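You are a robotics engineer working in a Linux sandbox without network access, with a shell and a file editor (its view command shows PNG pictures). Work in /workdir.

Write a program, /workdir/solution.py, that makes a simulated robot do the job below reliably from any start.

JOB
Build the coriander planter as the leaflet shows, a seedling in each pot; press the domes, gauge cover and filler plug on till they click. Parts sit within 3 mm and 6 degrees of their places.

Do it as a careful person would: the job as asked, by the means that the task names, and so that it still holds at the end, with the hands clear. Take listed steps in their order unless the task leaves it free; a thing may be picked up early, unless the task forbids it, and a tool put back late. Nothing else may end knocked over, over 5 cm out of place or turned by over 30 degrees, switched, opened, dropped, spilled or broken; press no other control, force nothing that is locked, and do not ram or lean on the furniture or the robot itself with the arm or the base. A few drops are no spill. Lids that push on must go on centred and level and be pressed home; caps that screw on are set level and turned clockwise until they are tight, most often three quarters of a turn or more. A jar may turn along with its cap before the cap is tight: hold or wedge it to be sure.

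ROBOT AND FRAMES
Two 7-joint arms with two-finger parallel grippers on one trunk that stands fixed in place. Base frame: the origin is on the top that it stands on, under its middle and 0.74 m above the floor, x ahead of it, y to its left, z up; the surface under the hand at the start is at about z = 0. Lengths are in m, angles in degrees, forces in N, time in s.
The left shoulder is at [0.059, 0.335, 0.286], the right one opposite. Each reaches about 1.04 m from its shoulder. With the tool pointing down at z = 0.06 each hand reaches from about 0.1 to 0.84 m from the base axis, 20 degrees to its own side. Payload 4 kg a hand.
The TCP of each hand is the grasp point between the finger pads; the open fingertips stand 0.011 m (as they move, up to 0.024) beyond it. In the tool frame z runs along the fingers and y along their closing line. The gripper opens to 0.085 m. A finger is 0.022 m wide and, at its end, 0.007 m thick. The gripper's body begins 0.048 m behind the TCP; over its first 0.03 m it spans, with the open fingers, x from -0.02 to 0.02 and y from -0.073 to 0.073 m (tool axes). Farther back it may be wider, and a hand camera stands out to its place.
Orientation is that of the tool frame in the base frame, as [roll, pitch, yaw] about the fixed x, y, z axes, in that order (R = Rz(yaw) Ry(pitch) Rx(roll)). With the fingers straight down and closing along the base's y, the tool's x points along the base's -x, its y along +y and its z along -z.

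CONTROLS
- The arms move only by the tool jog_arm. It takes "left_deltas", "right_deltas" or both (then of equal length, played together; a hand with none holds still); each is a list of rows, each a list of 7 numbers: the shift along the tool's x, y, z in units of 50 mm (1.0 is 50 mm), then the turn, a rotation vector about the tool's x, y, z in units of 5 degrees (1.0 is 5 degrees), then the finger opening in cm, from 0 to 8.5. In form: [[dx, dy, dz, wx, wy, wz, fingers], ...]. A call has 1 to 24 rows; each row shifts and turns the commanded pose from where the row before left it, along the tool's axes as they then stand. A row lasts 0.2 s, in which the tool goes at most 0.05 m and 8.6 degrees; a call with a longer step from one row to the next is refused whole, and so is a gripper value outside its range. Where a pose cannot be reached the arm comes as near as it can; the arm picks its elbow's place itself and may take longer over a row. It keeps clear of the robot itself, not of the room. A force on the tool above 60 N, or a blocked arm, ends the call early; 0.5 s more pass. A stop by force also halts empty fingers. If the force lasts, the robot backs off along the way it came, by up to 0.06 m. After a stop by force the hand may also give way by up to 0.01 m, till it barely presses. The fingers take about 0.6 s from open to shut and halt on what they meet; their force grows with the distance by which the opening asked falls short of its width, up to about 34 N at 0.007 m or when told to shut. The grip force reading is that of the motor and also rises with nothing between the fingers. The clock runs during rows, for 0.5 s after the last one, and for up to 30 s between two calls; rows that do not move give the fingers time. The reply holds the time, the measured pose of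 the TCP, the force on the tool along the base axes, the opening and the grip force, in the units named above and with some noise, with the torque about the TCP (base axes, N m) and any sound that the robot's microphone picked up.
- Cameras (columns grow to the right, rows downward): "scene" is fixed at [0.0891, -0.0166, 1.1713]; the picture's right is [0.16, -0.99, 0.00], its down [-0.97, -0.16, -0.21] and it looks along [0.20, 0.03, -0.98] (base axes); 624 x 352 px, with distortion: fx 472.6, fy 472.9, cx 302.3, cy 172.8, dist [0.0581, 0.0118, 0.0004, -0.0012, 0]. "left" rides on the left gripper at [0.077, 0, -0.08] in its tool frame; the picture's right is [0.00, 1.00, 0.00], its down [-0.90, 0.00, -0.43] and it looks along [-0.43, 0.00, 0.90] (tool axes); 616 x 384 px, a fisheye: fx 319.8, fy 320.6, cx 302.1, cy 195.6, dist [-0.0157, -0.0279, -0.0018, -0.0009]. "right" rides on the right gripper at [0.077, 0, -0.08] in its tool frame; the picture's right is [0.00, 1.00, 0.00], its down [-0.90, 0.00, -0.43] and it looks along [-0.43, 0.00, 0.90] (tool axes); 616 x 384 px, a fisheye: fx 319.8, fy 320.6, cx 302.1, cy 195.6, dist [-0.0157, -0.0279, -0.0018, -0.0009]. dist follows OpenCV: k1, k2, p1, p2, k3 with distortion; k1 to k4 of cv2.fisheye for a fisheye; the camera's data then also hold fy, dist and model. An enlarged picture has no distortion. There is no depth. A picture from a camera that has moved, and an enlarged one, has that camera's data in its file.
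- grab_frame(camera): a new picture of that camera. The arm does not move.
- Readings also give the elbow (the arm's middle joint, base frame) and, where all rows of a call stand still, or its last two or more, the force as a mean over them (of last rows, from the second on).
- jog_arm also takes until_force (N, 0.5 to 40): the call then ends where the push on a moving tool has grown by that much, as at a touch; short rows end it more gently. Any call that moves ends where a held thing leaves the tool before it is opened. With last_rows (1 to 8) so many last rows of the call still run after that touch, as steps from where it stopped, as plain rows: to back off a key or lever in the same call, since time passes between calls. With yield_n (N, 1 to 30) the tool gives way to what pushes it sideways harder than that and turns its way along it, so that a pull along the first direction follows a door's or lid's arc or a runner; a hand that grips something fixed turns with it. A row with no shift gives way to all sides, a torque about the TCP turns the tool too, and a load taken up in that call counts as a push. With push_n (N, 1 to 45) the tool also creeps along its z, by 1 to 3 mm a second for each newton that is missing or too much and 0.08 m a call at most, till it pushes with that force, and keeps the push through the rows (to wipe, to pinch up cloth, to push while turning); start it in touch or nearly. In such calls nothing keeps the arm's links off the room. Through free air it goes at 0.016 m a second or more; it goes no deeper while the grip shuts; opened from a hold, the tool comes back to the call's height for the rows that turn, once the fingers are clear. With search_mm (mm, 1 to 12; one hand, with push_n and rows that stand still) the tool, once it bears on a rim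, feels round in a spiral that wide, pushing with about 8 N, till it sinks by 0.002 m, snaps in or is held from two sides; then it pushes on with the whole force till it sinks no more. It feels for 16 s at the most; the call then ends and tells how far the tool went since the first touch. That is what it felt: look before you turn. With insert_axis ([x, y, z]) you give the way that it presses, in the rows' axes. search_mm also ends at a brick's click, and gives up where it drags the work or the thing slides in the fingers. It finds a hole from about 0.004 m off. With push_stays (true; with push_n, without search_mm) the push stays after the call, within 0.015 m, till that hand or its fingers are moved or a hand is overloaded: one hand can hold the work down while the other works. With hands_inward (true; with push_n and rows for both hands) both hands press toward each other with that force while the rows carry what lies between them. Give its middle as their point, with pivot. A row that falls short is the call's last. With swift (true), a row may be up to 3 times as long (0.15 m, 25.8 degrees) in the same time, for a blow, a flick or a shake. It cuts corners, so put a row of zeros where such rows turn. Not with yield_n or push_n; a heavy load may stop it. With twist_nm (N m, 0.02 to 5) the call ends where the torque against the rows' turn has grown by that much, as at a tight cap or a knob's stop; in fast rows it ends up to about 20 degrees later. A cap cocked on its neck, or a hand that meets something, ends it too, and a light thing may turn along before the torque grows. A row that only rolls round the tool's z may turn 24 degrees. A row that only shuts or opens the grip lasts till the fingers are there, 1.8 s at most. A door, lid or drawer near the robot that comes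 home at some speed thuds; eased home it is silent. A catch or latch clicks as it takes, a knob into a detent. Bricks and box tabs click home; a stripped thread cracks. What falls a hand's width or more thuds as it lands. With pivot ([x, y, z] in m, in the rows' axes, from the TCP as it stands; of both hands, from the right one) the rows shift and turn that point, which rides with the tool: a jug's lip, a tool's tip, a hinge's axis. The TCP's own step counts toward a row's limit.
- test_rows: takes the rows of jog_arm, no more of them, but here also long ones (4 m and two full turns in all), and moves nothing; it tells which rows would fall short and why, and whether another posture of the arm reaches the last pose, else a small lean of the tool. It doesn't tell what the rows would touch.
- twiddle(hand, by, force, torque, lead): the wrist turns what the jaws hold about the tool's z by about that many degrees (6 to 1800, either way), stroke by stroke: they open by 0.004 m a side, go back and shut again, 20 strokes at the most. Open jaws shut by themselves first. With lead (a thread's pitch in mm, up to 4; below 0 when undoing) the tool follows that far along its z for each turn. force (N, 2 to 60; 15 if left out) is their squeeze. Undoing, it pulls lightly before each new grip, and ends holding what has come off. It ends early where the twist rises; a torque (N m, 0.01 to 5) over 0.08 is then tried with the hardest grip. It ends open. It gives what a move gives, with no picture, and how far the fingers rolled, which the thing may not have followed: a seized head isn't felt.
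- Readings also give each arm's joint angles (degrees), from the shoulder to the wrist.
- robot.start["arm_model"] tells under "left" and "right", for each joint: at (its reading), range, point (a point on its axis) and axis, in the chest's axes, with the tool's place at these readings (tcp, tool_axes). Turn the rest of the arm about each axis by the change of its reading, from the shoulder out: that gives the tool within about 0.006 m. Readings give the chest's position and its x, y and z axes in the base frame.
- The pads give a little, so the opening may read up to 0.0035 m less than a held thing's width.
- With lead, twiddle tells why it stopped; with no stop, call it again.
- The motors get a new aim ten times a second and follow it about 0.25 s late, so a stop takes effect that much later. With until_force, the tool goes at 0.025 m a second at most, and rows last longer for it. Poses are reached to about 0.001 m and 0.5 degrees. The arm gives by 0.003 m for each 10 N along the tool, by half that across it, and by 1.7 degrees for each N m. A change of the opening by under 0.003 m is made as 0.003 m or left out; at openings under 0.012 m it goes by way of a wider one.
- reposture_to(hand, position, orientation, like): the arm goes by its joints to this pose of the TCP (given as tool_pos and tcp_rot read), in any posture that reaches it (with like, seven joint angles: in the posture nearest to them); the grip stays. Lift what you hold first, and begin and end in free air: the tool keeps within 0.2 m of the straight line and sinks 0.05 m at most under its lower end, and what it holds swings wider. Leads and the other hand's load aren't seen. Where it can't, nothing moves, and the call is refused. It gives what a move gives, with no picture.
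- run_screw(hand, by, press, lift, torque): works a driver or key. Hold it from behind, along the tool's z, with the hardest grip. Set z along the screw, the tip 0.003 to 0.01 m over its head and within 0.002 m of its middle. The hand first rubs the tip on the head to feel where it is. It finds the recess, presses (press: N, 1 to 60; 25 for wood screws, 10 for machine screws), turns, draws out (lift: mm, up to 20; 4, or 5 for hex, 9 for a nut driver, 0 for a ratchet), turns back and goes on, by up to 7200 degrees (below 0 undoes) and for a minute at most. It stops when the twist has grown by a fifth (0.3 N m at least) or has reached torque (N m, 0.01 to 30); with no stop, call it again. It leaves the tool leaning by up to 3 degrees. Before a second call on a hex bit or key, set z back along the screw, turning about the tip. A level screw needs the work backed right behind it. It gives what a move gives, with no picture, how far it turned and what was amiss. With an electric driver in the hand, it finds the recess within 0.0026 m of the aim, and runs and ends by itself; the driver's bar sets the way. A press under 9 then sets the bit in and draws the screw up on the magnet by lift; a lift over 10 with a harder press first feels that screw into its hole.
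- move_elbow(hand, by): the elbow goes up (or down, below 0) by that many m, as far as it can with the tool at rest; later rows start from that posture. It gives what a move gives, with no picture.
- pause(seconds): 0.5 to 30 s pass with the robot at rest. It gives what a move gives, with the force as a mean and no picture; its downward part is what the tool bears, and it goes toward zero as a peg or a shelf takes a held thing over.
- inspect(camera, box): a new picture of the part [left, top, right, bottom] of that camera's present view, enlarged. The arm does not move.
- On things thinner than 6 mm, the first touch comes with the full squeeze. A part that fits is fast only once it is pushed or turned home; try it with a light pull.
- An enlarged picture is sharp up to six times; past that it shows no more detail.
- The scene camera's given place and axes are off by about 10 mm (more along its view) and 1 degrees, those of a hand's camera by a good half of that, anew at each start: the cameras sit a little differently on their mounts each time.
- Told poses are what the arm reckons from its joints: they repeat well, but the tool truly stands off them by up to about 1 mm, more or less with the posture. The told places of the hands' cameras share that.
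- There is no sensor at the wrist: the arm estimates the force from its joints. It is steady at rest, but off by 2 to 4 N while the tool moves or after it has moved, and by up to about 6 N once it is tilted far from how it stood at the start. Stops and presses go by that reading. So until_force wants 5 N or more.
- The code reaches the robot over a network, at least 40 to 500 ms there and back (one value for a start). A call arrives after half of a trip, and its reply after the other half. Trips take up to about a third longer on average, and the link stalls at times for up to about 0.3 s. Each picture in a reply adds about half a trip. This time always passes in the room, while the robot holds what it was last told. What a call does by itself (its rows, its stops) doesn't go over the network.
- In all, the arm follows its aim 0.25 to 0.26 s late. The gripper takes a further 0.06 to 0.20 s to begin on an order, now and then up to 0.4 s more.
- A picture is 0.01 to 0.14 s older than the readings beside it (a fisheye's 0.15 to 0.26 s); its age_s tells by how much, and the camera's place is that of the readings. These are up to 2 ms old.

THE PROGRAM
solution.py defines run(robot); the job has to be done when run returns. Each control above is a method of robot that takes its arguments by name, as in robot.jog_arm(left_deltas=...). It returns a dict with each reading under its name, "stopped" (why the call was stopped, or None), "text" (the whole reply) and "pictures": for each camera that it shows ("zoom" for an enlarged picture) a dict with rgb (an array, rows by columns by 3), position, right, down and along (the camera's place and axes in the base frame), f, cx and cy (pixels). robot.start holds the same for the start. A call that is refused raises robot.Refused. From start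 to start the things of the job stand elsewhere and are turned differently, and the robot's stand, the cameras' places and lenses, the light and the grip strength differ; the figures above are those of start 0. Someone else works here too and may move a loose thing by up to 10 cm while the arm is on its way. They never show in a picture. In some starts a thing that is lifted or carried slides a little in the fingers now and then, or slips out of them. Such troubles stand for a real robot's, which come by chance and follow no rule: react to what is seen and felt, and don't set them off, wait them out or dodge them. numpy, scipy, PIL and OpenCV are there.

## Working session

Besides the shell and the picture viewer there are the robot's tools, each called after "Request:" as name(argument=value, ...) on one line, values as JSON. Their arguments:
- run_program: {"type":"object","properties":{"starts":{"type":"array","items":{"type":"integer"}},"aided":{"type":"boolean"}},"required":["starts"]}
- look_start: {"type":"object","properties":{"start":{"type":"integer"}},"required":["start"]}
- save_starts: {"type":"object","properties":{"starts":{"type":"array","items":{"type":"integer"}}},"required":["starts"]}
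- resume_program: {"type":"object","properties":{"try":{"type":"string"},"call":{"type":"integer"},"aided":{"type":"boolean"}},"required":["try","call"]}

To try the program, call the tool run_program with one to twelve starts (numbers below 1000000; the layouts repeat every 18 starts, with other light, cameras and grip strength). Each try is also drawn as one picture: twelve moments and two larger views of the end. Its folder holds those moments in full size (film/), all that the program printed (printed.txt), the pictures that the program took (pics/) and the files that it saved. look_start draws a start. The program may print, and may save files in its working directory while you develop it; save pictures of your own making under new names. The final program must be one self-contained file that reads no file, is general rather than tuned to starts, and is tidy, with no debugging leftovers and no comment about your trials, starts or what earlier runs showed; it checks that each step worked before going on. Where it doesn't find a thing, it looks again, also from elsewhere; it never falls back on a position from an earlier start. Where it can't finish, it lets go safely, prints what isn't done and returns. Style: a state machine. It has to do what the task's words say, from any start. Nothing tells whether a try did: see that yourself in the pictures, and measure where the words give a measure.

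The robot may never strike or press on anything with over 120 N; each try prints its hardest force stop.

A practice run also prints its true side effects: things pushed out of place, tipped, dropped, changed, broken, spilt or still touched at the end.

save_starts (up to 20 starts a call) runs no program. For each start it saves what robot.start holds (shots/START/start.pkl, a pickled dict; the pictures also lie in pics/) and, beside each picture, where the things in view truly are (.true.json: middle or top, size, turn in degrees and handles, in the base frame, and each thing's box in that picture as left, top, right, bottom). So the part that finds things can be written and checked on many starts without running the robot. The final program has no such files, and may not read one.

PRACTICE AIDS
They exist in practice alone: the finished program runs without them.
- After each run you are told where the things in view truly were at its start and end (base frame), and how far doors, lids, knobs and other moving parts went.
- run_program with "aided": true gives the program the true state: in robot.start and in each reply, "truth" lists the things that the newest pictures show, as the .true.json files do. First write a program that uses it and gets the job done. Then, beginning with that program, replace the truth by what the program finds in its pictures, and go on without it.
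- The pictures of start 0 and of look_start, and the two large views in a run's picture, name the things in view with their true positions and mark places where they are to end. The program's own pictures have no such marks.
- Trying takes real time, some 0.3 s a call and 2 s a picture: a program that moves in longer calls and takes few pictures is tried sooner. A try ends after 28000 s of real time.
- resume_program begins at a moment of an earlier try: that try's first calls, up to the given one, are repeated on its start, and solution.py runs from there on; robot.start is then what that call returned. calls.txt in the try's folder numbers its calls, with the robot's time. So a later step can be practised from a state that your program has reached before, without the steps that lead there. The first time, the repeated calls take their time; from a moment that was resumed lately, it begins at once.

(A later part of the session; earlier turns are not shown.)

```bash
cd /workdir && cat src/d_kinds.py && cat t77.py && cat x_drop.py && cat x_debug.py
```

```text
# ---------------------------------------------------------------- the things of the job

def circle(x, y, z, radius, count=72):
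    """Points of a level circle, from mm."""
    return (np.array([x, y, z]) + radius * heading(np.arange(count) * 360 / count)) * MM


def corners(solid):
    return solid.pose.apply(np.stack(np.meshgrid(*[(-h, h) for h in solid.half]), -1).reshape(-1, 3))


@dataclass
class Piece:
    """A convex piece whose outline shows in pictures; or an opening, of which one side or both show."""
    points: np.ndarray
    colour: str = ""
    opening: bool = False
    side: int = 0


@dataclass(eq=False)
class Kind:
    """A shape in its own frame: the origin is the middle of its foot and z is its axis."""
    name: str
    pieces: list
    solids: list
    opaque: list
    skin: np.ndarray = None
    faint: bool = False

    def __post_init__(self):
        self.round = self.skin is not None
        self.height = max(piece.points[:, 2].max() for piece in self.pieces)
        self.balls = np.vstack([filled(solid) for solid in self.solids])

    def squeezed(self, ratio):
        """The shape as it looks in a grip that narrows it along its y."""
        pieces = [replace(piece, points=piece.points * (1, ratio, 1)) for piece in self.pieces]
        return replace(self, pieces=pieces, opaque=[replace(solid, radius=solid.radius * ratio) for solid in self.opaque])


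def bore(x, y, heights, radius, colour):
    """The two halves of an opening through a plate: one is bounded by its upper rim, the other by its lower one."""
    return [Piece(circle(x, y, z, radius), colour, True, side) for z, side in zip(heights, (-1, 1))]


def lathed(name, profiles, openings=(), clear=(), extra=(), faint=False):
    """A round part, from the (height, radius) profile in mm of each of its coloured pieces."""
    pieces = [Piece(np.vstack([circle(0, 0, h, r) for h, r in profile]), colour) for colour, profile in profiles]
    pieces += openings
    solids = [peg(0, 0, (profile[0][0], profile[-1][0]), max(r for _, r in profile)) for _, profile in profiles]
    opaque = [peg(0, 0, (h0 + 0.3, h1 - 0.3), min(r0, r1) - 0.3) for i, (_, profile) in enumerate(profiles) if i not in clear
              for (h0, r0), (h1, r1) in zip(profile, profile[1:])]
    skin = [circle(0, 0, h, r, 24) for _, profile in profiles for a, b in zip(profile, profile[1:])
            for h, r in np.linspace(a, b, int(b[0] - a[0]) // 6 + 2)]
    return Kind(name, pieces, solids + list(extra), opaque + [solid.grown(-0.004) for solid in extra], np.vstack(skin), faint)


WICK = lathed("wick", [("orange", [(0, 5), (1, 6), (35, 6), (36, 5)])])
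FLOAT = lathed("float", [("white", [(0, 6), (2, 7.5), (75, 7.5)]), ("red", [(75, 7.5), (107, 7.5), (110, 5.5)])])
PLUG = lathed("filler plug", [("green", [(0, 9), (1, 9.7), (10, 9.7)]), ("green", [(10, 14.7), (21.4, 14.7), (24.3, 12.8)])])
COVER = lathed("gauge cover", [("milky", [(0, 15), (46, 14.6)]), ("blue", [(46, 14.5), (49, 14.5), (52, 12.4)])], clear=[0])
POT = lathed("pot", [("black", [(0, 17.9), (36, 21.8)]), ("black", [(36, 28), (39.2, 28)]),
                     ("black", [(39.2, 23.35), (49.5, 23.35), (51, 22.3)])], [Piece(circle(0, 0, 51, 20.3), opening=True)])
SEEDLING = lathed("seedling", [("brown", [(0, 12), (3, 13.5), (45, 17.7), (56.5, 17.3)])], [Piece(circle(0, 0, 56.5, 17.3), opening=True)],
                  extra=[peg(0, 0, (66, 95), 19)])
DOME_RING, DOME_WALL = [(0, 28.2), (4, 28.2)], [(4, 26.8), (65, 25.9), (72, 24.7), (75.2, 16.5)]
DOME = lathed("dome", [("white", DOME_RING), ("milky", DOME_WALL)], bore(0, 0, (0, 4), 24.6, "white"), clear=[0, 1], faint=True)
NEAR_DOME = lathed("dome", [("milky", DOME_RING), ("milky", DOME_WALL)], [Piece(circle(0, 0, 4, 24.6), opening=True)], clear=[0, 1])

# The angle of a lying part's axis from the vertical, and the height of its middle.
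LYING = {WICK: (90, 6 * MM), FLOAT: (90, 7.5 * MM), PLUG: (90, 14.5 * MM), COVER: (90, 14.3 * MM),
         POT: (77, 23 * MM), SEEDLING: (84, 15.7 * MM), DOME: (90.5, 26 * MM)}
FLAT_TOPPED = (POT, DOME, COVER, PLUG)
GRIPPED = {POT: POT.squeezed(0.93), SEEDLING: SEEDLING.squeezed(0.95), DOME: NEAR_DOME.squeezed(0.95)}
STATIONS = (-126, -60, 6, 72)
GAUGE, FILLER = (136, 24), (136, -24)


def make_deck():
    plate, handle, collar = box((-170, 170), (-55, 55), (8, 12)), box((-40, 40), (40, 50), (12, 32)), peg(*GAUGE, (12, 22), 11.5)
    pieces = [Piece(corners(box((-170, 170), (-55, 55), (10.4, 12))), "white"), Piece(corners(handle.grown(-0.0006)), "white")]
    for x, y, r in [(u, 0, 22.65) for u in STATIONS] + [(*FILLER, 10.2)]:
        pieces += bore(x, y, (10.4, 12), r, "white")
    pieces.append(Piece(circle(*GAUGE, 21.8, 8.75), opening=True))
    return Kind("deck", pieces, [plate, handle, collar, box((-164, 164), (-49, 49), (0, 8))], [handle.grown(-0.001)])


def make_tank():
    def rim(x, y, z):
        return np.vstack([circle(i * (x - 6), j * (y - 6), z, 6, 24) for i in (1, -1) for j in (1, -1)])

    walls = [box((-170, 170), (50 * s, 55 * s), (0, 70)) for s in (1, -1)] + [box((165 * s, 170 * s), (-55, 55), (0, 70)) for s in (1, -1)]
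    pieces = [Piece(np.vstack([rim(169.3, 54.3, 0), rim(169.7, 54.7, 66.7)]), "teal")]
    pieces += [Piece(circle(u, 0, 17, r), "white", opening) for u in STATIONS for r, opening in ((7.4, True), (10, False))]
    solids = walls + [box((-165, 165), (-50, 50), (0, 6))] + [peg(u, 0, (6, 17), 10) for u in STATIONS]
    return Kind("tank", pieces, solids, [wall.grown(-0.0015).moved(Pose(-0.0035 * UP, np.eye(3))) for wall in walls])


DECK, TANK = make_deck(), make_tank()
SLAB = box((-170, 170), (-420, 420), (0, 12))
BOARD = Kind("board", [Piece(corners(SLAB), "grey")], [SLAB], [])
LEAN = Pose(np.zeros(3), turn(EY, 30))
LEAFLET = Kind("leaflet", [Piece(corners(box((0, 1), (-210, 210), (0, 300)).moved(LEAN)), "white")],
               [box((-5, 20), (-216, 216), (0, 312)).moved(LEAN), box((-5, 185), (-216, 216), (0, 3))], [])


@dataclass(eq=False)
class Thing:
    """A kind at a pose, how well the pictures bore it out, and whether it hangs part way in a seat."""
    kind: Kind
    pose: Pose
    belief: float = 0.0
    perched: bool = False

    @property
    def middle(self):
        return self.pose.apply(UP * self.kind.height / 2)

    def solids(self):
        return [solid.moved(self.pose) for solid in self.kind.solids]

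    def points(self):
        return self.pose.apply(np.vstack([piece.points[::3] for piece in self.kind.pieces]))


# ---------------------------------------------------------------- the leaflet

@dataclass(eq=False)
class Seat:
    """A part's place on its host, and heights above that place (mm).

    free: the part can move sideways; entry: the fit begins; jam: a part that stops higher is caught on something;
    aim: it is lowered to here, so that it lands if this is below zero and is dropped the rest of the way if not."""
    kind: Kind
    host: "Seat" = None
    place: tuple = (0, 0, 0)
    free: float = 0
    entry: float = 0
    jam: float = 4
    aim: float = -5
    clicks: bool = False
    part: Thing = None

    def pose(self, above=0):
        return self.host.part.pose @ Pose((np.array(self.place) + above * UP) * MM, np.eye(3))


def leaflet_seats():
    """The seats in the order of the leaflet's steps."""
    tank = Seat(TANK)
    wicks = [Seat(WICK, tank, (u, 0, 6), 11, 11) for u in STATIONS]
    deck = Seat(DECK, tank, (0, 0, 62), 8, 8, 2.2)
    fittings = [Seat(FLOAT, deck, (*GAUGE, -56), 78, 78), Seat(PLUG, deck, (*FILLER, 2), 10, 10, 8.5, clicks=True),
                Seat(COVER, deck, (*GAUGE, 12), 42, 10, 6, clicks=True)]
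    pots = [Seat(POT, deck, (u, 0, -24), 36, 36) for u in STATIONS]
    seedlings = [Seat(SEEDLING, pot, (0, 0, 4), 47, 47, 8, 3.5) for pot in pots]
    domes = [Seat(DOME, pot, (0, 0, 40), 59, 11.2, 3.7, clicks=True) for pot in pots]
    return [tank, *wicks, deck, *fittings, *pots, *seedlings, *domes]


# ---------------------------------------------------------------- the workplace

TABLE = box((-2000, 2000), (-2000, 2000), (-100, 0))
POST = [peg(0, 0, (0, 80), 46), box((-117, 68), (-32, 32), (70, 112)), rod((-0.015, 0, 0.11), (-0.165, 0.01, 0.72), 0.025)]
UNSEEN = [box((0, 2000), (-2000, 2000), (0, 130)), box((620, 2000), (-2000, 2000), (0, 280)),
          box((680, 2000), (-2000, 2000), (0, 2000)), box((-2000, 2000), (-2000, -585), (0, 2000))]

# These stand in the board's frame.
WALLS = [box((370, 2000), (-2000, 2000), (0, 2000)), box((-2000, 2000), (-2000, -600), (0, 2000))]
HOLDERS = [peg(x, -325, (12, 24), 10.5) for x in (-125, -44, 38, 119)] + [peg(-90, -385, (12, 32), 12.5)]
TABLE_TOP = (-0.4, -0.59), (0.36, 0.58)


class Scene:
    """What is known to be on the table."""

    def __init__(self):
        self.board = self.leaflet = None
        self.seats, self.loose = leaflet_seats(), []
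        self.mirages, self.awkward_spots = [], []

    def fitted(self):
        return [seat.part for seat in self.seats if seat.part]

    def carrier(self):
        """The part of the planter that takes the next ones: the tank, and later the deck."""
        return [part for part in self.fitted() if not part.kind.round][-1]

    def wanted(self, kind):
        return sum(seat.kind is kind and seat.part is None for seat in self.seats)

    def move_planter(self, by):
        for part in self.fitted():
            part.pose = by @ part.pose

    def table_top(self):
        return [self.board.pose.apply((*corner, 0))[:2] for corner in TABLE_TOP]

    def is_over_planter(self, point):
        return (np.abs(self.carrier().pose.local(point)[:2]) < (0.17, 0.055)).all()

    def on_board(self, solids):
        return [solid.moved(self.board.pose) for solid in solids]

    def walls(self):
        return self.on_board(WALLS) if self.board else UNSEEN

    def floor(self):
        return [TABLE] + self.on_board([SLAB]) if self.board else []

    def standing(self, without=(), holders=True):
        """The solids of all that stands on the table."""
        if self.board is None:
            return POST + self.walls()
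        things = [thing for thing in [self.leaflet] + self.fitted() + self.loose if thing not in without]
        return POST + self.walls() + self.on_board(HOLDERS * holders) + [solid for thing in things for solid in thing.solids()]

    def solids(self, without=()):
        return self.floor() + self.standing(without)

    def ground(self, points, inset=0.0):
        """The height of what a part would rest on at each of the points, with the edges of all steps set in by so much."""
        z = np.zeros(points.shape[:-1])
        for thing in [self.board] + self.fitted() + self.loose:
            if not thing.kind.round:
                local = thing.pose.local(points)
                inside = (np.abs(local[..., :2]) < thing.kind.pieces[0].points.max(0)[:2] - inset).all(-1)
                z[inside] = thing.pose.p[2] + (0.006 if thing.kind is TANK else 0.012)
        return z
import sys, ld, rp, numpy as np, pickle, S
from S import *
from sv import desc
from mont import mont
from ov import draw
run='029_start109'
meta=pickle.load(open(f'runs/{run}/views.pkl','rb'))
print([(m['call'],m['state']) for m in meta if 80<m['call']<160])
job,arms,views=ld.load_run(run,calls=[m['call'] for m in meta if 83<m['call']<=91 or 130<m['call']<=135])
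j,robot,m=rp.restore(run,views[0].meta['call'])
for h in HANDS: arms[h].correction=m['scene']['cor'][h]
S.LIKELY=-1
for vs in (views[:2],views[:1],views[1:2],views[2:4]):
    p=find_perched(j.seat,vs,j.scene); t=Thing(WICK,j.seat.pose())
    print(desc(p), j.is_home(j.seat,vs), support(t,vs,j.scene.standing()), support(t,vs,j.scene.standing(),0.42))
mont([v.rgb[:,:,::-1].copy() for v in views],'tmp/m.jpg',3,520)
j,robot,m=rp.restore(run,148); print([desc(t) for t in j.scene.loose if t.kind is WICK])

# ---- debugging hooks
import time, pickle, traceback, sys as _sys
_LOG = open('log.txt', 'w')
_T0 = time.process_time(); _N = [0]; _J = []
def log(*a):
    j = _J[0] if _J else None
    print(f"[{max(x.reply['time_s'] for x in j.arms) if j else 0:6.1f} c{_N[0]} cpu{time.process_time()-_T0:.0f}]", *a, file=_LOG, flush=True)
def mm(v): return np.round(np.asarray(v)*1000, 1).tolist()
def desc(t): return f"{t.kind.name}@{np.round(t.middle*1000).astype(int).tolist()} ax{np.round(t.pose.axis,2).tolist()} b{t.belief:.2f}"
class _Robot:
    def __init__(s, r): s.r = r; s.start = r.start; s.Refused = r.Refused; s.pics = []
    def __getattr__(s, name):
        def call(**kw):
            _N[0] += 1
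            try: rep = getattr(s.r, name)(**kw)
            except s.Refused as e:
                _N[0] -= 1; log('REFUSED', name, str(e)[:500], {k: np.round(v, 3).tolist() for k, v in kw.items() if k in ('like', 'position', 'orientation')}, [a.q.tolist() for a in _J[0].arms]); raise
            opts = {k: v for k, v in kw.items() if not k.endswith('deltas') and k not in ('like','position','orientation','box','camera')}
            h = 'left' if 'left_deltas' in kw else 'right' if 'right_deltas' in kw else kw.get('hand')
            if name == 'inspect': s.pics.append(_N[0])
            extra = [l for l in rep['text'].split('\n') if not l.startswith(('head pan', 'hardest press', 'stops so far', 'left_', 'right_', 'time_s', 'chest', 'Picture', 'pictures', 'left joints', 'right joints'))] if name != 'inspect' else ''
            extra = [l.replace('the force on the tool changed by as much as was asked', 'touch').split('; the commanded pose')[0] for l in extra]
            if h and h+'_tool_pos' in rep and (opts or rep['stopped'] or extra or np.linalg.norm(rep[h+'_contact_force']) > 7 or _STATE[0] in ('INSERT', 'PRESS')):
                log('   ', name, opts, mm(rep[h+'_tool_pos']), 'F', rep[h+'_contact_force'], 'gap', rep[h+'_finger_gap'], ' | '.join(extra)[:400])
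            elif name == 'test_rows' and 'fall short' in rep['text']: log('   ', rep['text'][:300])
            return rep
        return call
def overlay(view, things, name, solids=()):
    im = np.clip((view.image[:, :, ::-1]-10)*max(1, 110/view.image.mean()), 0, 255).astype(np.uint8).copy()
    for k, t in enumerate(things):
        P = t.pose.apply(outline(t.kind, t.pose.local(view.camera.p), 100 if t.kind.round else 300)[0])
        for u, v in view.project(P[~hidden(view.blockers+list(solids), P, view.camera.p)]):
            if abs(u) < 3000 and abs(v) < 3000: cv2.circle(im, (int(u*8), int(v*8)), 7, [(0,0,255),(255,0,255),(0,255,255)][k%3], -1, cv2.LINE_AA, 3)
    cv2.imwrite(f'o{_N[0]:03d}_{name}.jpg', im, [cv2.IMWRITE_JPEG_QUALITY, 88])
def _wrap(cls, name, after=None, before=None):
    f = getattr(cls, name)
    def g(self, *a, **k):
        if before: before(self, *a)
        try: r = f(self, *a, **k)
        except Setback as e:
            if name in [s.name.lower() for s in State] and not hasattr(e, 'told'): log('SETBACK', name, e); e.told = 1
            raise
        if after: after(self, r, *a)
        return r
    setattr(cls, name, g)
_STATE = ['']
for _s in State:
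    if hasattr(Job, _s.name.lower()): _wrap(Job, _s.name.lower(), before=lambda j, n=_s.name: _STATE.__setitem__(0, n) or log(n, j.arm.hand, (desc(j.part) if n in ('APPROACH','REACH') else '')))
def _scene(j): return dict(leaflet=(j.scene.leaflet.pose.p, j.scene.leaflet.pose.R), board=(j.scene.board.pose.p, j.scene.board.pose.R), fitted=[(s.part.pose.p, s.part.pose.R) if s.part else None for s in j.scene.seats],
    loose=[(t.kind.name, t.pose.p, t.pose.R, t.belief) for t in j.scene.loose], cor={a.hand: a.correction for a in j.arms}, q={a.hand: a.q for a in j.arms})
def _dump(j): pickle.dump(_scene(j), open(f'scene{_N[0]:03d}.pkl', 'wb'))
_wrap(Job, 'survey', lambda j, r: (_dump(j), log('\n  '.join(desc(t) for t in [j.scene.board, j.scene.leaflet, j.scene.seats[0].part]+sorted(j.scene.loose, key=lambda t: t.kind.name)), [(mm(a.correction[:3]), np.degrees(a.correction[3:]).round(2).tolist()) for a in j.arms])))
_wrap(Job, 'look_round', lambda j, r, *a: overlay(j.views[0], [t for t in j.scene.loose if j.views[0].frames(t.middle)], 'look'))
_wrap(Job, 'grasp', lambda j, r: j.arm.load and log('    held', desc(j.part), 'gap', mm(j.arm.gap), 'w', mm(j.arm.hold.width), 'open', mm(j.arm.hold.opening), f'cost {j.arm.hold.cost:.1f} tilt {angle_between(j.arm.pose.axis,-UP):.0f} slant {angle_between(j.arm.load.pose.axis,-UP):.0f}', 'foot', mm(j.arm.load.pose.p), 'ax', j.arm.load.pose.axis.round(3)))
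_SUP = []
_support = support
def support(t, views, solids=(), contrast=0):
    r = _support(t, views, solids, contrast); _SUP.append((t, r)); del _SUP[:-70]; return r
def _inhand(a, r, v, *x):
    j = _J[0]; n = 1 if a.load.belief > SURE and _SUP[-1][1][0] == a.load.belief else len(x[1] if len(x)>1 else SLIDES)
    log('    in hand foot', mm(a.load.pose.p), 'ax', a.load.pose.axis.round(3), f'b{a.load.belief:.2f}', ' '.join(f'{s[1][0]*100:.0f}' for s in _SUP[-n:][:5]) if n > 1 else '')
    overlay(v, [a.held()]+([j.seat.host.part] if j.seat and j.seat.host.part else []), 'hand')
_wrap(Arm, 'measure_load', _inhand)
_wrap(Job, 'aim', lambda j, r, *a: log('    aim', desc(j.part), f'all {_SUP[-1][0].belief:.2f} close {_SUP[-1][1][0]:.2f}/{_SUP[-1][1][1]:.1f}', '' if r else 'REPLAN'))
_wrap(Job, 'locate_seat', lambda j, r, *a: log('    seat', mm(j.seat.pose().p), f'yaw {heading_of(j.scene.carrier().pose.R[:,0]):.2f} b{r:.2f}'))
_wrap(Arm, 'let_go', before=lambda a, *x: log('    let go', mm(a.held().pose.p), 'rel seat', mm(_J[0].seat.pose().local(a.held().pose.p)), 'clicked' if a.clicked else ''))
def _home(j, r, seat, views):
    t, b = _SUP[-1]; log('    check', t.kind.name, mm(seat.pose().local(t.pose.p)), f'tilt {angle_between(t.pose.axis,UP):.1f} b{b[0]:.2f}/{b[1]:.1f}', 'ok' if r else 'BAD')
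    overlay(views[0], [t], 'check')
_wrap(Job, 'is_home', _home)
_wrap(Job, 'try_again', before=lambda j, t: log('AGAIN', t, f'{j.height():.1f}'))
_follow = Arm.follow
def _fol(a, poses):
    if poses: q = a.chain.follow(a.q, poses)[0][-1]
    try: _follow(a, poses)
    finally:
        if poses:
            e0, e1 = a.chain.forward(q)[3][3], a.chain.forward(a.q)[3][3]
            room = clearance(a.scene.walls(), a.link_balls(a.q), 0.3)
            if np.linalg.norm(e0-e1) > 0.02 or room < 0.012: log('    elbow off', mm(e1-e0), 'room', mm(room), a.q.tolist())
Arm.follow = _fol
_META = []
def _snap(a, v, *x):
    _META.append(dict(call=_N[0], hand=a.hand, pose=(a.pose.p, a.pose.R), gap=a.gap, q={b.hand: b.q for b in (a, a.other)}, cor=a.correction.copy(), state=_STATE[0],
        load=a.load and (a.load.kind.name, a.load.pose.p, a.load.pose.R), scene=a.scene.board and _scene(_J[0]), seat=_J[0].seat and a.scene.seats.index(_J[0].seat)))
    pickle.dump(_META, open('views.pkl', 'wb'))
_wrap(Arm, 'snap', _snap)
MOST_SETBACKS, MOST_SWEEPS = 20, 2
_wrap(Arm, 'fingers', lambda a, r, o: o == 0 and log('    shut', mm(a.gap), a.reply[a.hand+'_gripper_force']))
def run(robot):
    pickle.dump(dict(robot.start), open('start.pkl', 'wb'))
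    j = Job(_Robot(robot)); _J.append(j)
    try: j.run()
    except Exception: log(traceback.format_exc()); print(traceback.format_exc()[-600:])
    log('END setbacks', j.setbacks)

_DROPPED = set()
_insert = Job.insert
def _drop(j):
    a, seat = j.arm, j.seat
    i = j.scene.seats.index(seat)
    if i in (2, 5, 6, 7, 8, 10, 14, 18, 19) and i not in _DROPPED:
        _DROPPED.add(i)
        rng = np.random.default_rng(int(abs(j.scene.board.pose.p[1]) * 1e6) + i)
        off = rng.uniform(0, 5) * heading(rng.uniform(0, 360)) * MM
        above = seat.free + 8 if rng.random() < 0.5 else seat.entry + 8
        a.feel(a.tool_for(seat.pose(above).shifted(off * (above > seat.free))), 0.005, 7)
        log('DROP', seat.kind.name, above, mm(off))
        load, a.load = a.load, None
        a.fingers(min(OPEN, a.gap + 0.014)); a.line(a.pose.shifted(0.06 * UP), 0.015); a.load = load; a.fingers(0)
    return _insert(j)
Job.insert = _drop
MOST_SETBACKS = 32

# ---- debugging hooks
import time, pickle, traceback, sys as _sys
_LOG = open('log.txt', 'w')
_T0 = time.process_time(); _N = [0]; _J = []
def log(*a):
    j = _J[0] if _J else None
    print(f"[{max(x.reply['time_s'] for x in j.arms) if j else 0:6.1f} c{_N[0]} cpu{time.process_time()-_T0:.0f}]", *a, file=_LOG, flush=True)
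def mm(v): return np.round(np.asarray(v)*1000, 1).tolist()
def desc(t): return f"{t.kind.name}@{np.round(t.middle*1000).astype(int).tolist()} ax{np.round(t.pose.axis,2).tolist()} b{t.belief:.2f}"
class _Robot:
    def __init__(s, r): s.r = r; s.start = r.start; s.Refused = r.Refused; s.pics = []
    def __getattr__(s, name):
        def call(**kw):
            _N[0] += 1
            try: rep = getattr(s.r, name)(**kw)
            except s.Refused as e:
                _N[0] -= 1; log('REFUSED', name, str(e)[:500], {k: np.round(v, 3).tolist() for k, v in kw.items() if k in ('like', 'position', 'orientation')}, [a.q.tolist() for a in _J[0].arms]); raise
            opts = {k: v for k, v in kw.items() if not k.endswith('deltas') and k not in ('like','position','orientation','box','camera')}
            h = 'left' if 'left_deltas' in kw else 'right' if 'right_deltas' in kw else kw.get('hand')
            if name == 'inspect': s.pics.append(_N[0])
            extra = [l for l in rep['text'].split('\n') if not l.startswith(('head pan', 'hardest press', 'stops so far', 'left_', 'right_', 'time_s', 'chest', 'Picture', 'pictures', 'left joints', 'right joints'))] if name != 'inspect' else ''
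            extra = [l.replace('the force on the tool changed by as much as was asked', 'touch').split('; the commanded pose')[0] for l in extra]
            if h and h+'_tool_pos' in rep and (opts or rep['stopped'] or extra or np.linalg.norm(rep[h+'_contact_force']) > 7 or _STATE[0] in ('INSERT', 'PRESS')):
                log('   ', name, opts, mm(rep[h+'_tool_pos']), 'F', rep[h+'_contact_force'], 'gap', rep[h+'_finger_gap'], ' | '.join(extra)[:400])
            elif name == 'test_rows' and 'fall short' in rep['text']: log('   ', rep['text'][:300])
            return rep
        return call
def overlay(view, things, name, solids=()):
    im = np.clip((view.image[:, :, ::-1]-10)*max(1, 110/view.image.mean()), 0, 255).astype(np.uint8).copy()
    for k, t in enumerate(things):
        P = t.pose.apply(outline(t.kind, t.pose.local(view.camera.p), 100 if t.kind.round else 300)[0])
        for u, v in view.project(P[~hidden(view.blockers+list(solids), P, view.camera.p)]):
            if abs(u) < 3000 and abs(v) < 3000: cv2.circle(im, (int(u*8), int(v*8)), 7, [(0,0,255),(255,0,255),(0,255,255)][k%3], -1, cv2.LINE_AA, 3)
    cv2.imwrite(f'o{_N[0]:03d}_{name}.jpg', im, [cv2.IMWRITE_JPEG_QUALITY, 88])
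def _wrap(cls, name, after=None, before=None):
    f = getattr(cls, name)
    def g(self, *a, **k):
        if before: before(self, *a)
        try: r = f(self, *a, **k)
        except Setback as e:
            if name in [s.name.lower() for s in State] and not hasattr(e, 'told'): log('SETBACK', name, e); e.told = 1
            raise
        if after: after(self, r, *a)
        return r
    setattr(cls, name, g)
_STATE = ['']
for _s in State:
    if hasattr(Job, _s.name.lower()): _wrap(Job, _s.name.lower(), before=lambda j, n=_s.name: _STATE.__setitem__(0, n) or log(n, j.arm.hand, (desc(j.part) if n in ('APPROACH','REACH') else '')))
def _scene(j): return dict(leaflet=(j.scene.leaflet.pose.p, j.scene.leaflet.pose.R), board=(j.scene.board.pose.p, j.scene.board.pose.R), fitted=[(s.part.pose.p, s.part.pose.R) if s.part else None for s in j.scene.seats],
    loose=[(t.kind.name, t.pose.p, t.pose.R, t.belief) for t in j.scene.loose], cor={a.hand: a.correction for a in j.arms}, q={a.hand: a.q for a in j.arms})
def _dump(j): pickle.dump(_scene(j), open(f'scene{_N[0]:03d}.pkl', 'wb'))
_wrap(Job, 'survey', lambda j, r: (_dump(j), log('\n  '.join(desc(t) for t in [j.scene.board, j.scene.leaflet, j.scene.seats[0].part]+sorted(j.scene.loose, key=lambda t: t.kind.name)), [(mm(a.correction[:3]), np.degrees(a.correction[3:]).round(2).tolist()) for a in j.arms])))
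_wrap(Job, 'look_round', lambda j, r, *a: overlay(j.views[0], [t for t in j.scene.loose if j.views[0].frames(t.middle)], 'look'))
_wrap(Job, 'grasp', lambda j, r: j.arm.load and log('    held', desc(j.part), 'gap', mm(j.arm.gap), 'w', mm(j.arm.hold.width), 'open', mm(j.arm.hold.opening), f'cost {j.arm.hold.cost:.1f} tilt {angle_between(j.arm.pose.axis,-UP):.0f} slant {angle_between(j.arm.load.pose.axis,-UP):.0f}', 'foot', mm(j.arm.load.pose.p), 'ax', j.arm.load.pose.axis.round(3)))
_SUP = []
_support = support
def support(t, views, solids=(), contrast=0):
    r = _support(t, views, solids, contrast); _SUP.append((t, r)); del _SUP[:-70]; return r
def _inhand(a, r, v, *x):
    j = _J[0]; n = 1 if a.load.belief > SURE and _SUP[-1][1][0] == a.load.belief else len(x[1] if len(x)>1 else SLIDES)
    log('    in hand foot', mm(a.load.pose.p), 'ax', a.load.pose.axis.round(3), f'b{a.load.belief:.2f}', ' '.join(f'{s[1][0]*100:.0f}' for s in _SUP[-n:][:5]) if n > 1 else '')
    overlay(v, [a.held()]+([j.seat.host.part] if j.seat and j.seat.host.part else []), 'hand')
_wrap(Arm, 'measure_load', _inhand)
_wrap(Job, 'aim', lambda j, r, *a: log('    aim', desc(j.part), f'all {_SUP[-1][0].belief:.2f} close {_SUP[-1][1][0]:.2f}/{_SUP[-1][1][1]:.1f}', '' if r else 'REPLAN'))
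_wrap(Job, 'locate_seat', lambda j, r, *a: log('    seat', mm(j.seat.pose().p), f'yaw {heading_of(j.scene.carrier().pose.R[:,0]):.2f} b{r:.2f}'))
_wrap(Arm, 'let_go', before=lambda a, *x: log('    let go', mm(a.held().pose.p), 'rel seat', mm(_J[0].seat.pose().local(a.held().pose.p)), 'clicked' if a.clicked else ''))
def _home(j, r, seat, views):
    t, b = _SUP[-1]; log('    check', t.kind.name, mm(seat.pose().local(t.pose.p)), f'tilt {angle_between(t.pose.axis,UP):.1f} b{b[0]:.2f}/{b[1]:.1f}', 'ok' if r else 'BAD')
    overlay(views[0], [t], 'check')
_wrap(Job, 'is_home', _home)
_wrap(Job, 'try_again', before=lambda j, t: log('AGAIN', t, f'{j.height():.1f}'))
_follow = Arm.follow
def _fol(a, poses):
    if poses: q = a.chain.follow(a.q, poses)[0][-1]
    try: _follow(a, poses)
    finally:
        if poses:
            e0, e1 = a.chain.forward(q)[3][3], a.chain.forward(a.q)[3][3]
            room = clearance(a.scene.walls(), a.link_balls(a.q), 0.3)
            if np.linalg.norm(e0-e1) > 0.02 or room < 0.012: log('    elbow off', mm(e1-e0), 'room', mm(room), a.q.tolist())
Arm.follow = _fol
_META = []
def _snap(a, v, *x):
    _META.append(dict(call=_N[0], hand=a.hand, pose=(a.pose.p, a.pose.R), gap=a.gap, q={b.hand: b.q for b in (a, a.other)}, cor=a.correction.copy(), state=_STATE[0],
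        load=a.load and (a.load.kind.name, a.load.pose.p, a.load.pose.R), scene=a.scene.board and _scene(_J[0]), seat=_J[0].seat and a.scene.seats.index(_J[0].seat)))
    pickle.dump(_META, open('views.pkl', 'wb'))
_wrap(Arm, 'snap', _snap)
MOST_SETBACKS, MOST_SWEEPS = 20, 2
_wrap(Arm, 'fingers', lambda a, r, o: o == 0 and log('    shut', mm(a.gap), a.reply[a.hand+'_gripper_force']))
def run(robot):
    pickle.dump(dict(robot.start), open('start.pkl', 'wb'))
    j = Job(_Robot(robot)); _J.append(j)
    try: j.run()
    except Exception: log(traceback.format_exc()); print(traceback.format_exc()[-600:])
    log('END setbacks', j.setbacks)
```

```bash
cd /workdir && cat src/f_arm.py
```

```text
# ---------------------------------------------------------------- moving an arm

OPEN = 0.085
JOINT_MARGIN = 10
# The room to keep round the hand, and how far the elbow may stray from its foreseen place: on an easy way, and on a tight one.
EASY, TIGHT = (0.025, 0.035), (0.009, 0.0)
GIVE = 0.0003
PAD = 0.011
LINK, ELBOW = 0.055, 0.085
LONGEST_LEG = (70, 40, 70, 60, 90, 55, 150)
# How a part may have moved in the fingers, by itself or when pushed: across and along them (mm), and round their closing line (degrees).
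SLIDES = [(x, z, 0) for x in (0, 2.5, -2.5) for z in (0, 4, 7, 10, 14)] + [(x, 6, pitch) for x in (0, 5, -5) for pitch in (0, 10, -10)]
SHOVES = [(0, -z, pitch) for z in range(0, 26, 4) for pitch in (0, 6, -6, 12, -12)]


def swing(a, b, way=0):
    """Poses on a straight line from a to b that turn about the vertical the short way, or else the long way."""
    D = b.R @ a.R.T
    twist = np.degrees(np.arctan2(D[1, 0] - D[0, 1], D[0, 0] + D[1, 1]))
    twist -= 360 * np.sign(twist) * way
    w = to_rotvec(a.R.T @ turn(UP, -twist) @ b.R)
    n = int(max(1, np.ceil(np.linalg.norm(b.p - a.p) / 0.045), np.ceil(np.hypot(twist, np.degrees(np.linalg.norm(w))) / 7.5)))
    return [Pose(a.p + (b.p - a.p) * t, turn(UP, twist * t) @ a.R @ from_rotvec(w * t)) for t in np.arange(1, n + 1) / n]


def raised(pose, height):
    return pose.shifted(UP * max(0.0, height - pose.p[2]))


def backed_off(tool, by):
    return tool.shifted(-by * tool.axis)


def stacked(poses):
    return np.array([pose.p for pose in poses]), np.array([pose.R for pose in poses])


def room_to_keep(rooms):
    """The room to ask of a way from each solid, given the room at its ends: only what is near there may be passed closely."""
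    return np.clip(rooms / 3, rooms.min() - 0.002, rooms - 0.002)


@dataclass
class Route:
    """A way through free air: tool poses to jog along, then postures to go through, then poses again."""
    leave: list
    postures: list
    arrive: list


class Arm:
    def __init__(self, robot, hand, scene):
        self.robot, self.hand, self.scene = robot, hand, scene
        self.chain = Chain(robot.start, hand)
        self.side = np.sign(self.chain.shoulder[1])
        self.other = None
        self.load = self.hold = None
        self.opening, self.clicked, self.shunned = OPEN, False, []
        self.read(robot.start)
        self.lens = robot.start["pictures"][hand]
        self.mount = self.pose.inverse() @ camera_pose(self.lens)
        self.correction = np.zeros(6)
        foot = self.chain.shoulder * (1, 1, 0)
        self.column = [rod(foot, foot + 0.22 * UP, 0.047), rod(foot + 0.2 * UP, foot + 0.34 * UP, 0.066)]
        self.guard = [solid.grown(by) for solid, by in zip(self.column, (0.0125, 0.005))]

    def read(self, reply):
        self.reply = reply
        self.q = np.array(reply[self.hand + "_joint angles"])
        self.pose = Pose(np.array(reply[self.hand + "_tool_pos"]),
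                         Rotation.from_euler("xyz", reply[self.hand + "_tcp_rot"], degrees=True).as_matrix())
        self.gap = reply[self.hand + "_finger_gap"]
        self.force = np.array(reply[self.hand + "_contact_force"])
        self.clicked |= any(word in str(reply.get("heard")) for word in ("snap", "click"))

    # What the arm takes up.

    def link_balls(self, q, stray=0.0):
        points = self.chain.forward(q)[3]
        t = np.linspace(0, 1, 8)[:, None]
        line = [points[..., i, None, :] * (1 - t) + points[..., j, None, :] * t for i, j in ((1, 3), (3, 5), (5, 6))]
        centres = np.concatenate([line[0][..., 2:, :], line[1], line[2][..., 1:5, :]], -2)
        from_elbow = np.abs(np.arange(centres.shape[-2]) - 5)
        radii = np.where(from_elbow, LINK, ELBOW) + stray * np.maximum(1 - from_elbow / 7, 0)
        return np.concatenate([centres, np.broadcast_to(radii[:, None], centres.shape[:-1] + (1,))], -1)

    def tool_balls(self, opening=None):
        balls = hand_balls(self.gap if opening is None or self.load else opening)
        return np.vstack([balls, carried(self.load.kind.balls, self.load.pose.p, self.load.pose.R)]) if self.load else balls

    def links(self):
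        points = self.chain.forward(self.q)[3]
        return self.column + [rod(points[i], points[j], LINK).grown(0.002) for i, j in ((1, 3), (3, 5), (5, 6))]

    def body(self):
        return self.links() + [solid.moved(self.pose) for solid in (peg(0, 0, (-150, 25), 75), peg(60, 0, (-180, -70), 50))]

    def obstacles(self):
        return self.scene.solids() + self.other.body() + self.other.guard

    def rooms(self, q, balls, solids, stray):
        """Least room to each solid over all of the postures: round the hand, round the links, and round the links if the elbow strays."""
        hand = room_by_solid(solids + self.guard, carried(balls, *self.chain.forward(q)[:2]))
        return [hand] + [room_by_solid(solids, self.link_balls(q, by)) for by in (0, stray)]

    def wall_room(self, q):
        return clearance(self.scene.walls(), self.link_balls(q), 0.15).min()

    # Planning.

    def effort(self, p, R):
        """How awkward each of the poses is to take from the present posture; infinite where out of reach."""
        q = self.chain.postures(p, R, np.arange(-60, 61, 20.0))
        margin, travel = self.chain.margin(q), np.abs(q - self.q)
        elbow = self.chain.forward(np.nan_to_num(q))[3][..., 3, :]
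        room = clearance(self.scene.walls(), np.insert(elbow, 3, ELBOW, -1)[..., None, :], 0.07)
        cost = (travel.max(-1) + travel.sum(-1) / 4) / 200 + np.maximum(30 - margin, 0) / 15 + np.maximum(0.55 - elbow[..., 2], 0) * 5
        cost += np.maximum(20 - np.abs(q[..., 5]), 0) / 20 + (0.07 - room) * 15
        return np.where((margin > JOINT_MARGIN - 3) & (room > 0), cost, np.inf).min(-1)

    def reaches_down(self, points):
        """Whether the hand can work at each of the points with its fingers straight down."""
        points = np.reshape(points, (-1, 3))
        R = np.broadcast_to(tool_down(180), (len(points), 3, 3))
        return np.all([self.chain.margin(self.chain.postures(points + UP * up, R, np.zeros(1))).max(-1) > JOINT_MARGIN + 1
                       for up in (0, 0.03, 0.1)], 0)

    def traces(self, q, poses):
        """The postures along the poses, or None where the arm would come near a limit or drop its elbow."""
        path, good = self.chain.follow(q, poses)
        least = min(JOINT_MARGIN, self.chain.margin(q) - 0.5)
        fine = good and self.chain.margin(path).min() > least and self.chain.margin(path[-1]) > JOINT_MARGIN
        return path if fine else None

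    def can_go_on(self, q, stops, solids, stray=0.0):
        """Whether the arm can follow straight lines through the stops with its links clear."""
        poses = [pose for a, b in zip(stops, stops[1:]) for pose in between(a, b, 0.03, 6)]
        path = self.traces(q, poses or stops)
        return path is not None and clearance(solids, self.link_balls(path, stray)).min() > 0.012

    def elbow_droop(self, q):
        """How far the elbow is swivelled from its highest place, in degrees."""
        shoulder, elbow, wrist = self.chain.forward(q)[3][[1, 3, 5]]
        line = unit(wrist - shoulder)
        return angle_between(np.cross(line, elbow - shoulder), np.cross(line, UP))

    def route(self, stops, opening, by_joints, room, stray):
        """A clear way to the first of the stops, from where the others can be reached; None if there is none."""
        solids, balls, goal = self.obstacles(), self.tool_balls(opening), stops[0]
        ends = self.rooms(self.q, balls, solids, stray)
        ends[0] = np.minimum(ends[0], room_by_solid(solids + self.guard, carried(balls, goal.p, goal.R)))
        needed = np.hstack([np.minimum(wanted, room_to_keep(there)) for wanted, there in zip((room, room, TIGHT[0]), ends)])

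        def will_do(path):
            return (np.hstack(self.rooms(path, balls, solids, stray)) > needed).all() and self.can_go_on(path[-1], stops, solids, stray)

        return (self.joint_route if by_joints else self.jog_route)(goal, will_do)

    def jog_route(self, goal, will_do):
        for height, detour in ((0, False), (0.16, False), (0.23, False), (0.32, False), (0.32, True)):
            a, b = raised(self.pose, height), raised(goal, height)
            for way in (0, 1):
                across = swing(a, b, way)
                if detour:
                    half = across[len(across) // 2]
                    via = Pose(np.array([0.38, np.clip(half.p[1], -0.3, 0.3), height]), half.R)
                    across = swing(a, via) + swing(via, b)
                poses = (swing(self.pose, a) if a.p[2] > self.pose.p[2] else []) + across + (swing(b, goal) if b.p[2] > goal.p[2] else [])
                path = self.traces(self.q, poses)
                if path is not None and self.elbow_droop(path[-1]) < 40 and will_do(path):
                    return Route(poses, [], [])
        return None

    def joint_route(self, goal, will_do):
        for lift, height in ((0.25, 0.25), (0.36, 0.36), (0.16, 0.16), (0, 0.25), (0.25, 0)):
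            leave, top = swing(self.pose, raised(self.pose, lift)), raised(goal, height)
            out, smooth = self.chain.follow(self.q, leave)
            if not smooth or self.chain.margin(out).min() < min(JOINT_MARGIN / 2, self.chain.margin(self.q) - 0.5):
                continue
            q = self.chain.postures(top.p[None], top.R[None])[0]
            q, miss = self.chain.settle(q[self.chain.margin(q) > JOINT_MARGIN], top.p, top.R, 6)
            q = q[miss < 0.001]
            cost = np.abs(q - out[-1]).max(-1) / 4 - np.minimum(self.chain.margin(q), 30) - 25 * self.chain.is_bent(q)
            cost += [self.elbow_droop(one) - 200 * self.wall_room(one) for one in q]
            for end in q[np.argsort(cost)[:6]]:
                arrive = swing(top, goal)
                down = self.traces(end, arrive)
                line = np.linspace(out[-1], end, int(np.abs(end - out[-1]).max() / 3) + 2)
                if down is not None and will_do(np.vstack([out, line, down])):
                    return Route(leave, self.legs(line), arrive)
        return None

    def legs(self, line):
        """Bent postures that cut a line of postures into short legs, on which the tool keeps near a straight line."""
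        p, cuts = self.chain.forward(line)[0], [0]

        def is_short(i, j):
            bulge = np.linalg.norm(p[i:j + 1] - np.linspace(p[i], p[j], j + 1 - i), axis=1).max()
            return bulge < 0.15 and p[i:j + 1, 2].min() > min(p[i, 2], p[j, 2]) - 0.02 and (np.abs(line[j] - line[i]) < LONGEST_LEG).all()

        while cuts[-1] < len(line) - 1:
            ends = [j for j in range(cuts[-1] + 1, len(line)) if self.chain.is_bent(line[j]) or j == len(line) - 1]
            cuts.append(max((j for j in ends if is_short(cuts[-1], j)), default=ends[0]))
        return list(line[cuts[1:]])

    def misgivings(self, tool):
        """A cost for going again where the arm has already failed."""
        return sum(2 for other in self.shunned if np.abs(tool.p - other.p).max() < 0.03 and apart(tool, other)[1] < 28)

    def costs(self, options, opening, solids):
        """What each of the (cost, stops, tag) options costs in all; infinite where it is out of reach or among the solids."""
        stops = list(zip(*[stops for _, stops, _ in options]))
        costs = np.array([cost + self.misgivings(stops[0]) for cost, stops, _ in options], float)
        costs[clearance(solids + self.guard, carried(self.tool_balls(opening), *stacked(stops[0]))) < 0.003] = np.inf
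        for poses in stops:
            costs[clearance(solids, carried(np.array([[0, 0, -self.chain.hand, LINK]]), *stacked(poses))) < 0.011] = np.inf
        return costs + np.max([self.effort(*stacked(poses)) for poses in stops], 0)

    def first_reachable(self, options, opening=None, tries=10):
        """The cheapest option to which there is a route, as (route, stops, tag); or None."""
        if not options:
            return None
        costs = self.costs(options, opening, self.obstacles())
        order = [i for i in np.argsort(costs) if np.isfinite(costs[i])]
        order = order[:tries // 2] + order[tries // 2::max(1, len(order) // tries)][:tries]
        ways = [(costs[i] + 1.5 * by_joints + 6 * (rooms is TIGHT), i, by_joints, rooms)
                for i in order for by_joints in (False, True) for rooms in (EASY, TIGHT)]
        for _, i, by_joints, rooms in sorted(ways):
            route = self.route(options[i][1], opening, by_joints, *rooms)
            if route:
                return (route, *options[i][1:])
        return None

    # Moving.

    def rows(self, poses):
        rows, at = [], self.pose
        for pose in poses:
            step = at.inverse() @ pose
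            rows.append([*map(float, step.p / 0.05), *map(float, np.degrees(to_rotvec(step.R)) / 5), round(self.opening * 100, 3)])
            at = pose
        return rows

    def play(self, rows, **options):
        """Plays the rows; True if they ran to their end."""
        self.read(self.robot.jog_arm(**{self.hand + "_deltas": rows}, **options))
        self.check_load()
        return not self.reply["stopped"]

    def check_load(self):
        if self.load and self.gap < 0.6 * self.hold.width:
            self.load = None
            raise Setback(f"the {self.hand} hand lost its part")
        if self.load and self.load.kind is SEEDLING and self.gap < self.hold.width - 0.007:  # it hangs by its leaves
            self.hold = replace(self.hold, width=self.gap + 0.002)
            self.load = Thing(SEEDLING, self.load.pose.shifted(-0.032 * self.load.pose.axis))

    def room_ahead(self, poses):
        return self.wall_room(self.chain.follow(self.q, poses)[0])

    def keep_off_walls(self, poses):
        """Lifts an elbow that would come near a wall along the poses, and goes no farther if that is not enough."""
        highest = self.chain.postures(*stacked([self.pose]), np.zeros(1))[0, 0]
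        if self.room_ahead(poses) < 0.025 and self.wall_room(highest) > self.wall_room(self.q) + 0.01:
            self.read(self.robot.move_elbow(hand=self.hand, by=0.04))
        if self.room_ahead(poses) < min(-0.002, self.wall_room(self.q) - 0.002):
            raise Setback(f"the {self.hand} arm comes too near a wall")

    def jog(self, poses, **options):
        """Goes along the poses; near a wall by a few at a time, as the arm picks its elbow's place itself. True if it came through."""
        rows = self.rows(poses)
        while rows:
            count = 24 if options or self.room_ahead(poses[:24]) > 0.1 else 5
            self.keep_off_walls(poses[:count])
            if not self.play(rows[:count], **options):
                return False
            rows, poses = rows[count:], poses[count:]
        return True

    def still(self, count, **options):
        return self.play([[0, 0, 0, 0, 0, 0, round(self.opening * 100, 3)]] * count, **options)

    def follow(self, poses):
        """Jogs along the poses, and makes up for a small miss at their end."""
        if not poses:
            return
        if self.jog(poses + poses[-1:]) and not self.is_at(poses[-1]) and np.linalg.norm(self.force) < 8:
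            self.jog(between(self.pose, poses[-1], 0.01, 4))
        if self.reply["stopped"] or not self.is_at(poses[-1]):
            raise Bump(f"the {self.hand} arm stopped on its way ({self.reply['stopped'] or 'it fell short'})")

    def is_at(self, pose):
        distance, angle = apart(pose, self.pose)
        return distance < 0.005 and angle < 2.3

    def line(self, goal, step=0.03):
        self.follow(between(self.pose, goal, step, 7))

    def withdraw(self, by):
        """Shifts the hand as far as it will go of the given way."""
        with suppress(Setback):
            self.jog(between(self.pose, self.pose.shifted(by), 0.015, 5))

    def feel(self, goal, step, force):
        """Moves to the goal, unless it meets something first; True if it did not."""
        return self.jog(between(self.pose, goal, step, 3), until_force=force)

    def push(self, force, count, **options):
        """Pushes along the fingers for so many rows and eases off again."""
        self.still(count, push_n=force, **options)
        for _ in range(3):
            if -self.force @ self.pose.axis > 5:
                self.jog([self.pose.shifted(GIVE * (self.force @ self.pose.axis + 2) * self.pose.axis)])

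    def fingers(self, opening):
        self.opening = opening
        self.still(2)

    def would_reach(self, goal):
        """Whether the robot itself finds the straight line to the goal in reach."""
        rows = self.rows(between(self.pose, goal, 0.02, 7))
        return "fall short" not in self.robot.test_rows(**{self.hand + "_deltas": rows})["text"]

    def travel(self, route, opening=None):
        if opening is not None and not self.load:
            self.opening = opening
        self.follow(route.leave)
        for q in route.postures:
            self.take_posture(q)
        self.follow(route.arrive)

    def take_posture(self, q, halvings=3):
        """Goes by the joints to a posture; in shorter legs where the robot will not do it in one."""
        pose = self.chain.pose(q)
        angles = Rotation.from_matrix(pose.R).as_euler("xyz", degrees=True)
        try:
            self.read(self.robot.reposture_to(hand=self.hand, position=pose.p.tolist(), orientation=angles.tolist(), like=q.tolist()))
        except self.robot.Refused:
            if not halvings:
                raise Setback(f"the {self.hand} arm refused a change of posture")
            between_them = self.q + np.outer((0.5, 0.4, 0.6, 0.3, 0.7, 0.2, 0.8), q - self.q)
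            for part_way in (between_them[self.chain.is_bent(between_them).argmax()], q):
                self.take_posture(part_way, halvings - 1)
        self.check_load()
        if self.reply["stopped"] or np.abs(self.q - q).max() > 15:
            raise Bump(f"the {self.hand} arm took another posture than planned")

    def go_to_any(self, options, opening=None):
        """Travels to the best of the options, if need be by way of freer air, and returns its stops and tag."""
        best = self.first_reachable(options, opening)
        if best is None:
            out = self.first_reachable(self.ways_out(), opening)
            if out:
                self.travel(out[0], opening)
            best = self.first_reachable(options, opening, 30)
        if best is None:
            raise Setback(f"the {self.hand} arm finds no clear way")
        route, stops, tag = best
        self.shunned.append(stops[0])
        self.travel(route, opening)
        self.shunned.pop()
        return stops, tag

    def ways_out(self):
        """Options that bring the hand some way toward the air over the table's middle."""
        middle, upright = np.array([0.35, 0.15 * self.side, 0.35]), righting(self.pose.axis, -UP) @ self.pose.R
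        spots = [self.pose.p + 0.09 * heading(towards) + up * UP for towards in range(0, 360, 45) for up in (0.02, 0.09)]
        return [(10 * np.linalg.norm(p - middle) + cost, [Pose(p, R)], None) for p in spots for cost, R in enumerate((upright, self.pose.R))]

    def parking(self):
        out = turn(UP, 25 if self.side > 0 else -10)
        spot = self.chain.shoulder * (1, 1, 0) + out @ (0.5, 0, 0.74)
        return [(0, [Pose(spot, out @ turn(EY, -60) @ tool_down(yaw))], None) for yaw in range(60, 301, 30)]

    def park(self):
        """Lifts the hand out of the other arm's way."""
        if not any(self.is_at(stops[0]) for _, stops, _ in self.parking()):
            self.go_to_any(self.parking())

    # Holding a part.

    def take(self, part, hold):
        """Notes the part as held: a round one with its y along the fingers' closing line, a wick with either end as its top."""
        if part.kind is WICK and part.pose.axis @ hold.tool.axis > 0:
            part = upended(part)
        pose, self.clicked = hold.tool.inverse() @ hold.twist @ part.pose, False
        self.hold, self.load = hold, Thing(part.kind, Pose(pose.p, frame_about(pose.axis)) if part.kind.round else pose)

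    def lift(self, goal):
        """Lifts the part to the goal; or to beside it, where the foot of the camera's post hangs over the part."""
        goals = [goal] + [goal.shifted(by * heading(towards)) for by in (0.015, 0.035) for towards in range(0, 360, 30)]
        ways = [carried(self.tool_balls(), *stacked(between(self.pose, one, 0.006, 7))) for one in goals]
        self.line(goals[np.argmax([(clearance(POST, way, 0.003) - 0.003).mean() for way in ways])], 0.012)

    def held(self):
        return Thing(self.load.kind, self.pose @ self.load.pose)

    def tool_for(self, goal):
        """The tool pose, nearest to the present one, that puts the held part at the goal."""
        held = self.held().pose
        return Pose(goal.p, righting(held.axis, goal.axis) @ held.R if self.load.kind.round else goal.R) @ self.load.pose.inverse()

    def measure_load(self, view, solids=(), slips=SLIDES):
        """Finds where the part sits in the fingers."""
        kind = self.load.kind
        pads = self.pose @ Pose(UP * (fingertip(self.gap) - PAD), np.eye(3))
        guess, fits = Guess(self.held(), pads, (3, 0.7, 2, 0.7, 4, 0.7)), []
        for x, z, pitch in slips:
            slipped = Thing(GRIPPED.get(kind, kind), guess.moved([x * MM, 0, z * MM, 0, np.radians(pitch), 0]))
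            fits += refine([replace(guess, thing=slipped)], [view], (2.5, 1.5, 1, 0.8), solids)
            share, amount = support(fits[-1], [view], solids)
            fits[-1].belief = share * min(1.0, amount / 0.3)
            if fits[0].belief > SURE:
                break
        fit = max(fits, key=lambda fit: fit.belief - min(0.14, np.dot(apart(fit.pose, guess.thing.pose), (25, 0.015))))
        if fit.belief > 0.3:
            self.load = Thing(kind, self.pose.inverse() @ fit.pose, fit.belief)

    def let_go(self, retreat):
        self.load = None
        self.fingers(min(OPEN, max(self.gap, self.hold.width - 0.002) + 0.011))
        self.line(backed_off(self.pose, retreat), 0.015)

    # Looking.

    def camera(self):
        return (self.pose @ self.mount).nudged(self.correction)

    def look_at(self, target, distance, leans=(0, 15, 30), without=(), unlike=()):
        """Takes a picture from where the target lies open, leaning as little as it can, and from another side than the given views."""
        options, solids = [], self.scene.standing(without) + self.other.body() + self.column
        around = target + 0.04 * heading(np.arange(0, 360, 45)) + 0.02 * UP
        for lean, towards in [(lean, towards) for lean in leans for towards in range(0, 360, 60 if lean else 360)]:
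            back = turn(UP, towards) @ turn(EY, lean) @ UP
            R, eye = frame_about(-back), target + distance * back
            cost = lean / 25 + 3 * hidden(solids, around, eye).mean()
            cost += sum(max(0, 28 - angle_between(back, view.camera.p - target)) / 5 for view in unlike)
            tools = [Pose(eye, R @ turn(UP, roll)) @ self.mount.inverse() for roll in range(0, 360, 20)]
            options += [(cost + max(0, angle_between(tool.axis, -UP) - 30) / 30, [tool], None) for tool in tools]
        self.go_to_any(options, OPEN)
        view = self.snap()
        view.blockers += self.held().solids() if self.load else []
        return view

    def snap(self, points=None):
        """An enlarged picture round the points, or of the whole middle of the view."""
        height, width = self.lens["rgb"].shape[:2]
        centre, half = np.array([width, height]) / 2, height / 2
        if points is not None:
            q = self.camera().local(points)
            off = np.arctan2(np.hypot(q[:, 0], q[:, 1]), q[:, 2])[:, None]
            uv = unit(q[:, :2]) * off * self.lens["f"] + (self.lens["cx"], self.lens["cy"])
            half = np.clip(np.ptp(uv, axis=0).max() / 2 + 12, 52, half)
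            centre = np.clip((uv.min(0) + uv.max(0)) / 2, half, (width - half, height - half))
        reply = self.robot.inspect(camera=self.hand, box=[int(v) for v in (*(centre - half), *(centre + half))])
        blockers = [solid.moved(self.pose).grown(0.002) for solid in finger_solids(self.gap)]
        return View(reply["pictures"]["zoom"], self, blockers + [solid.grown(0.008) for solid in self.links()[:3] + self.other.body()])
```

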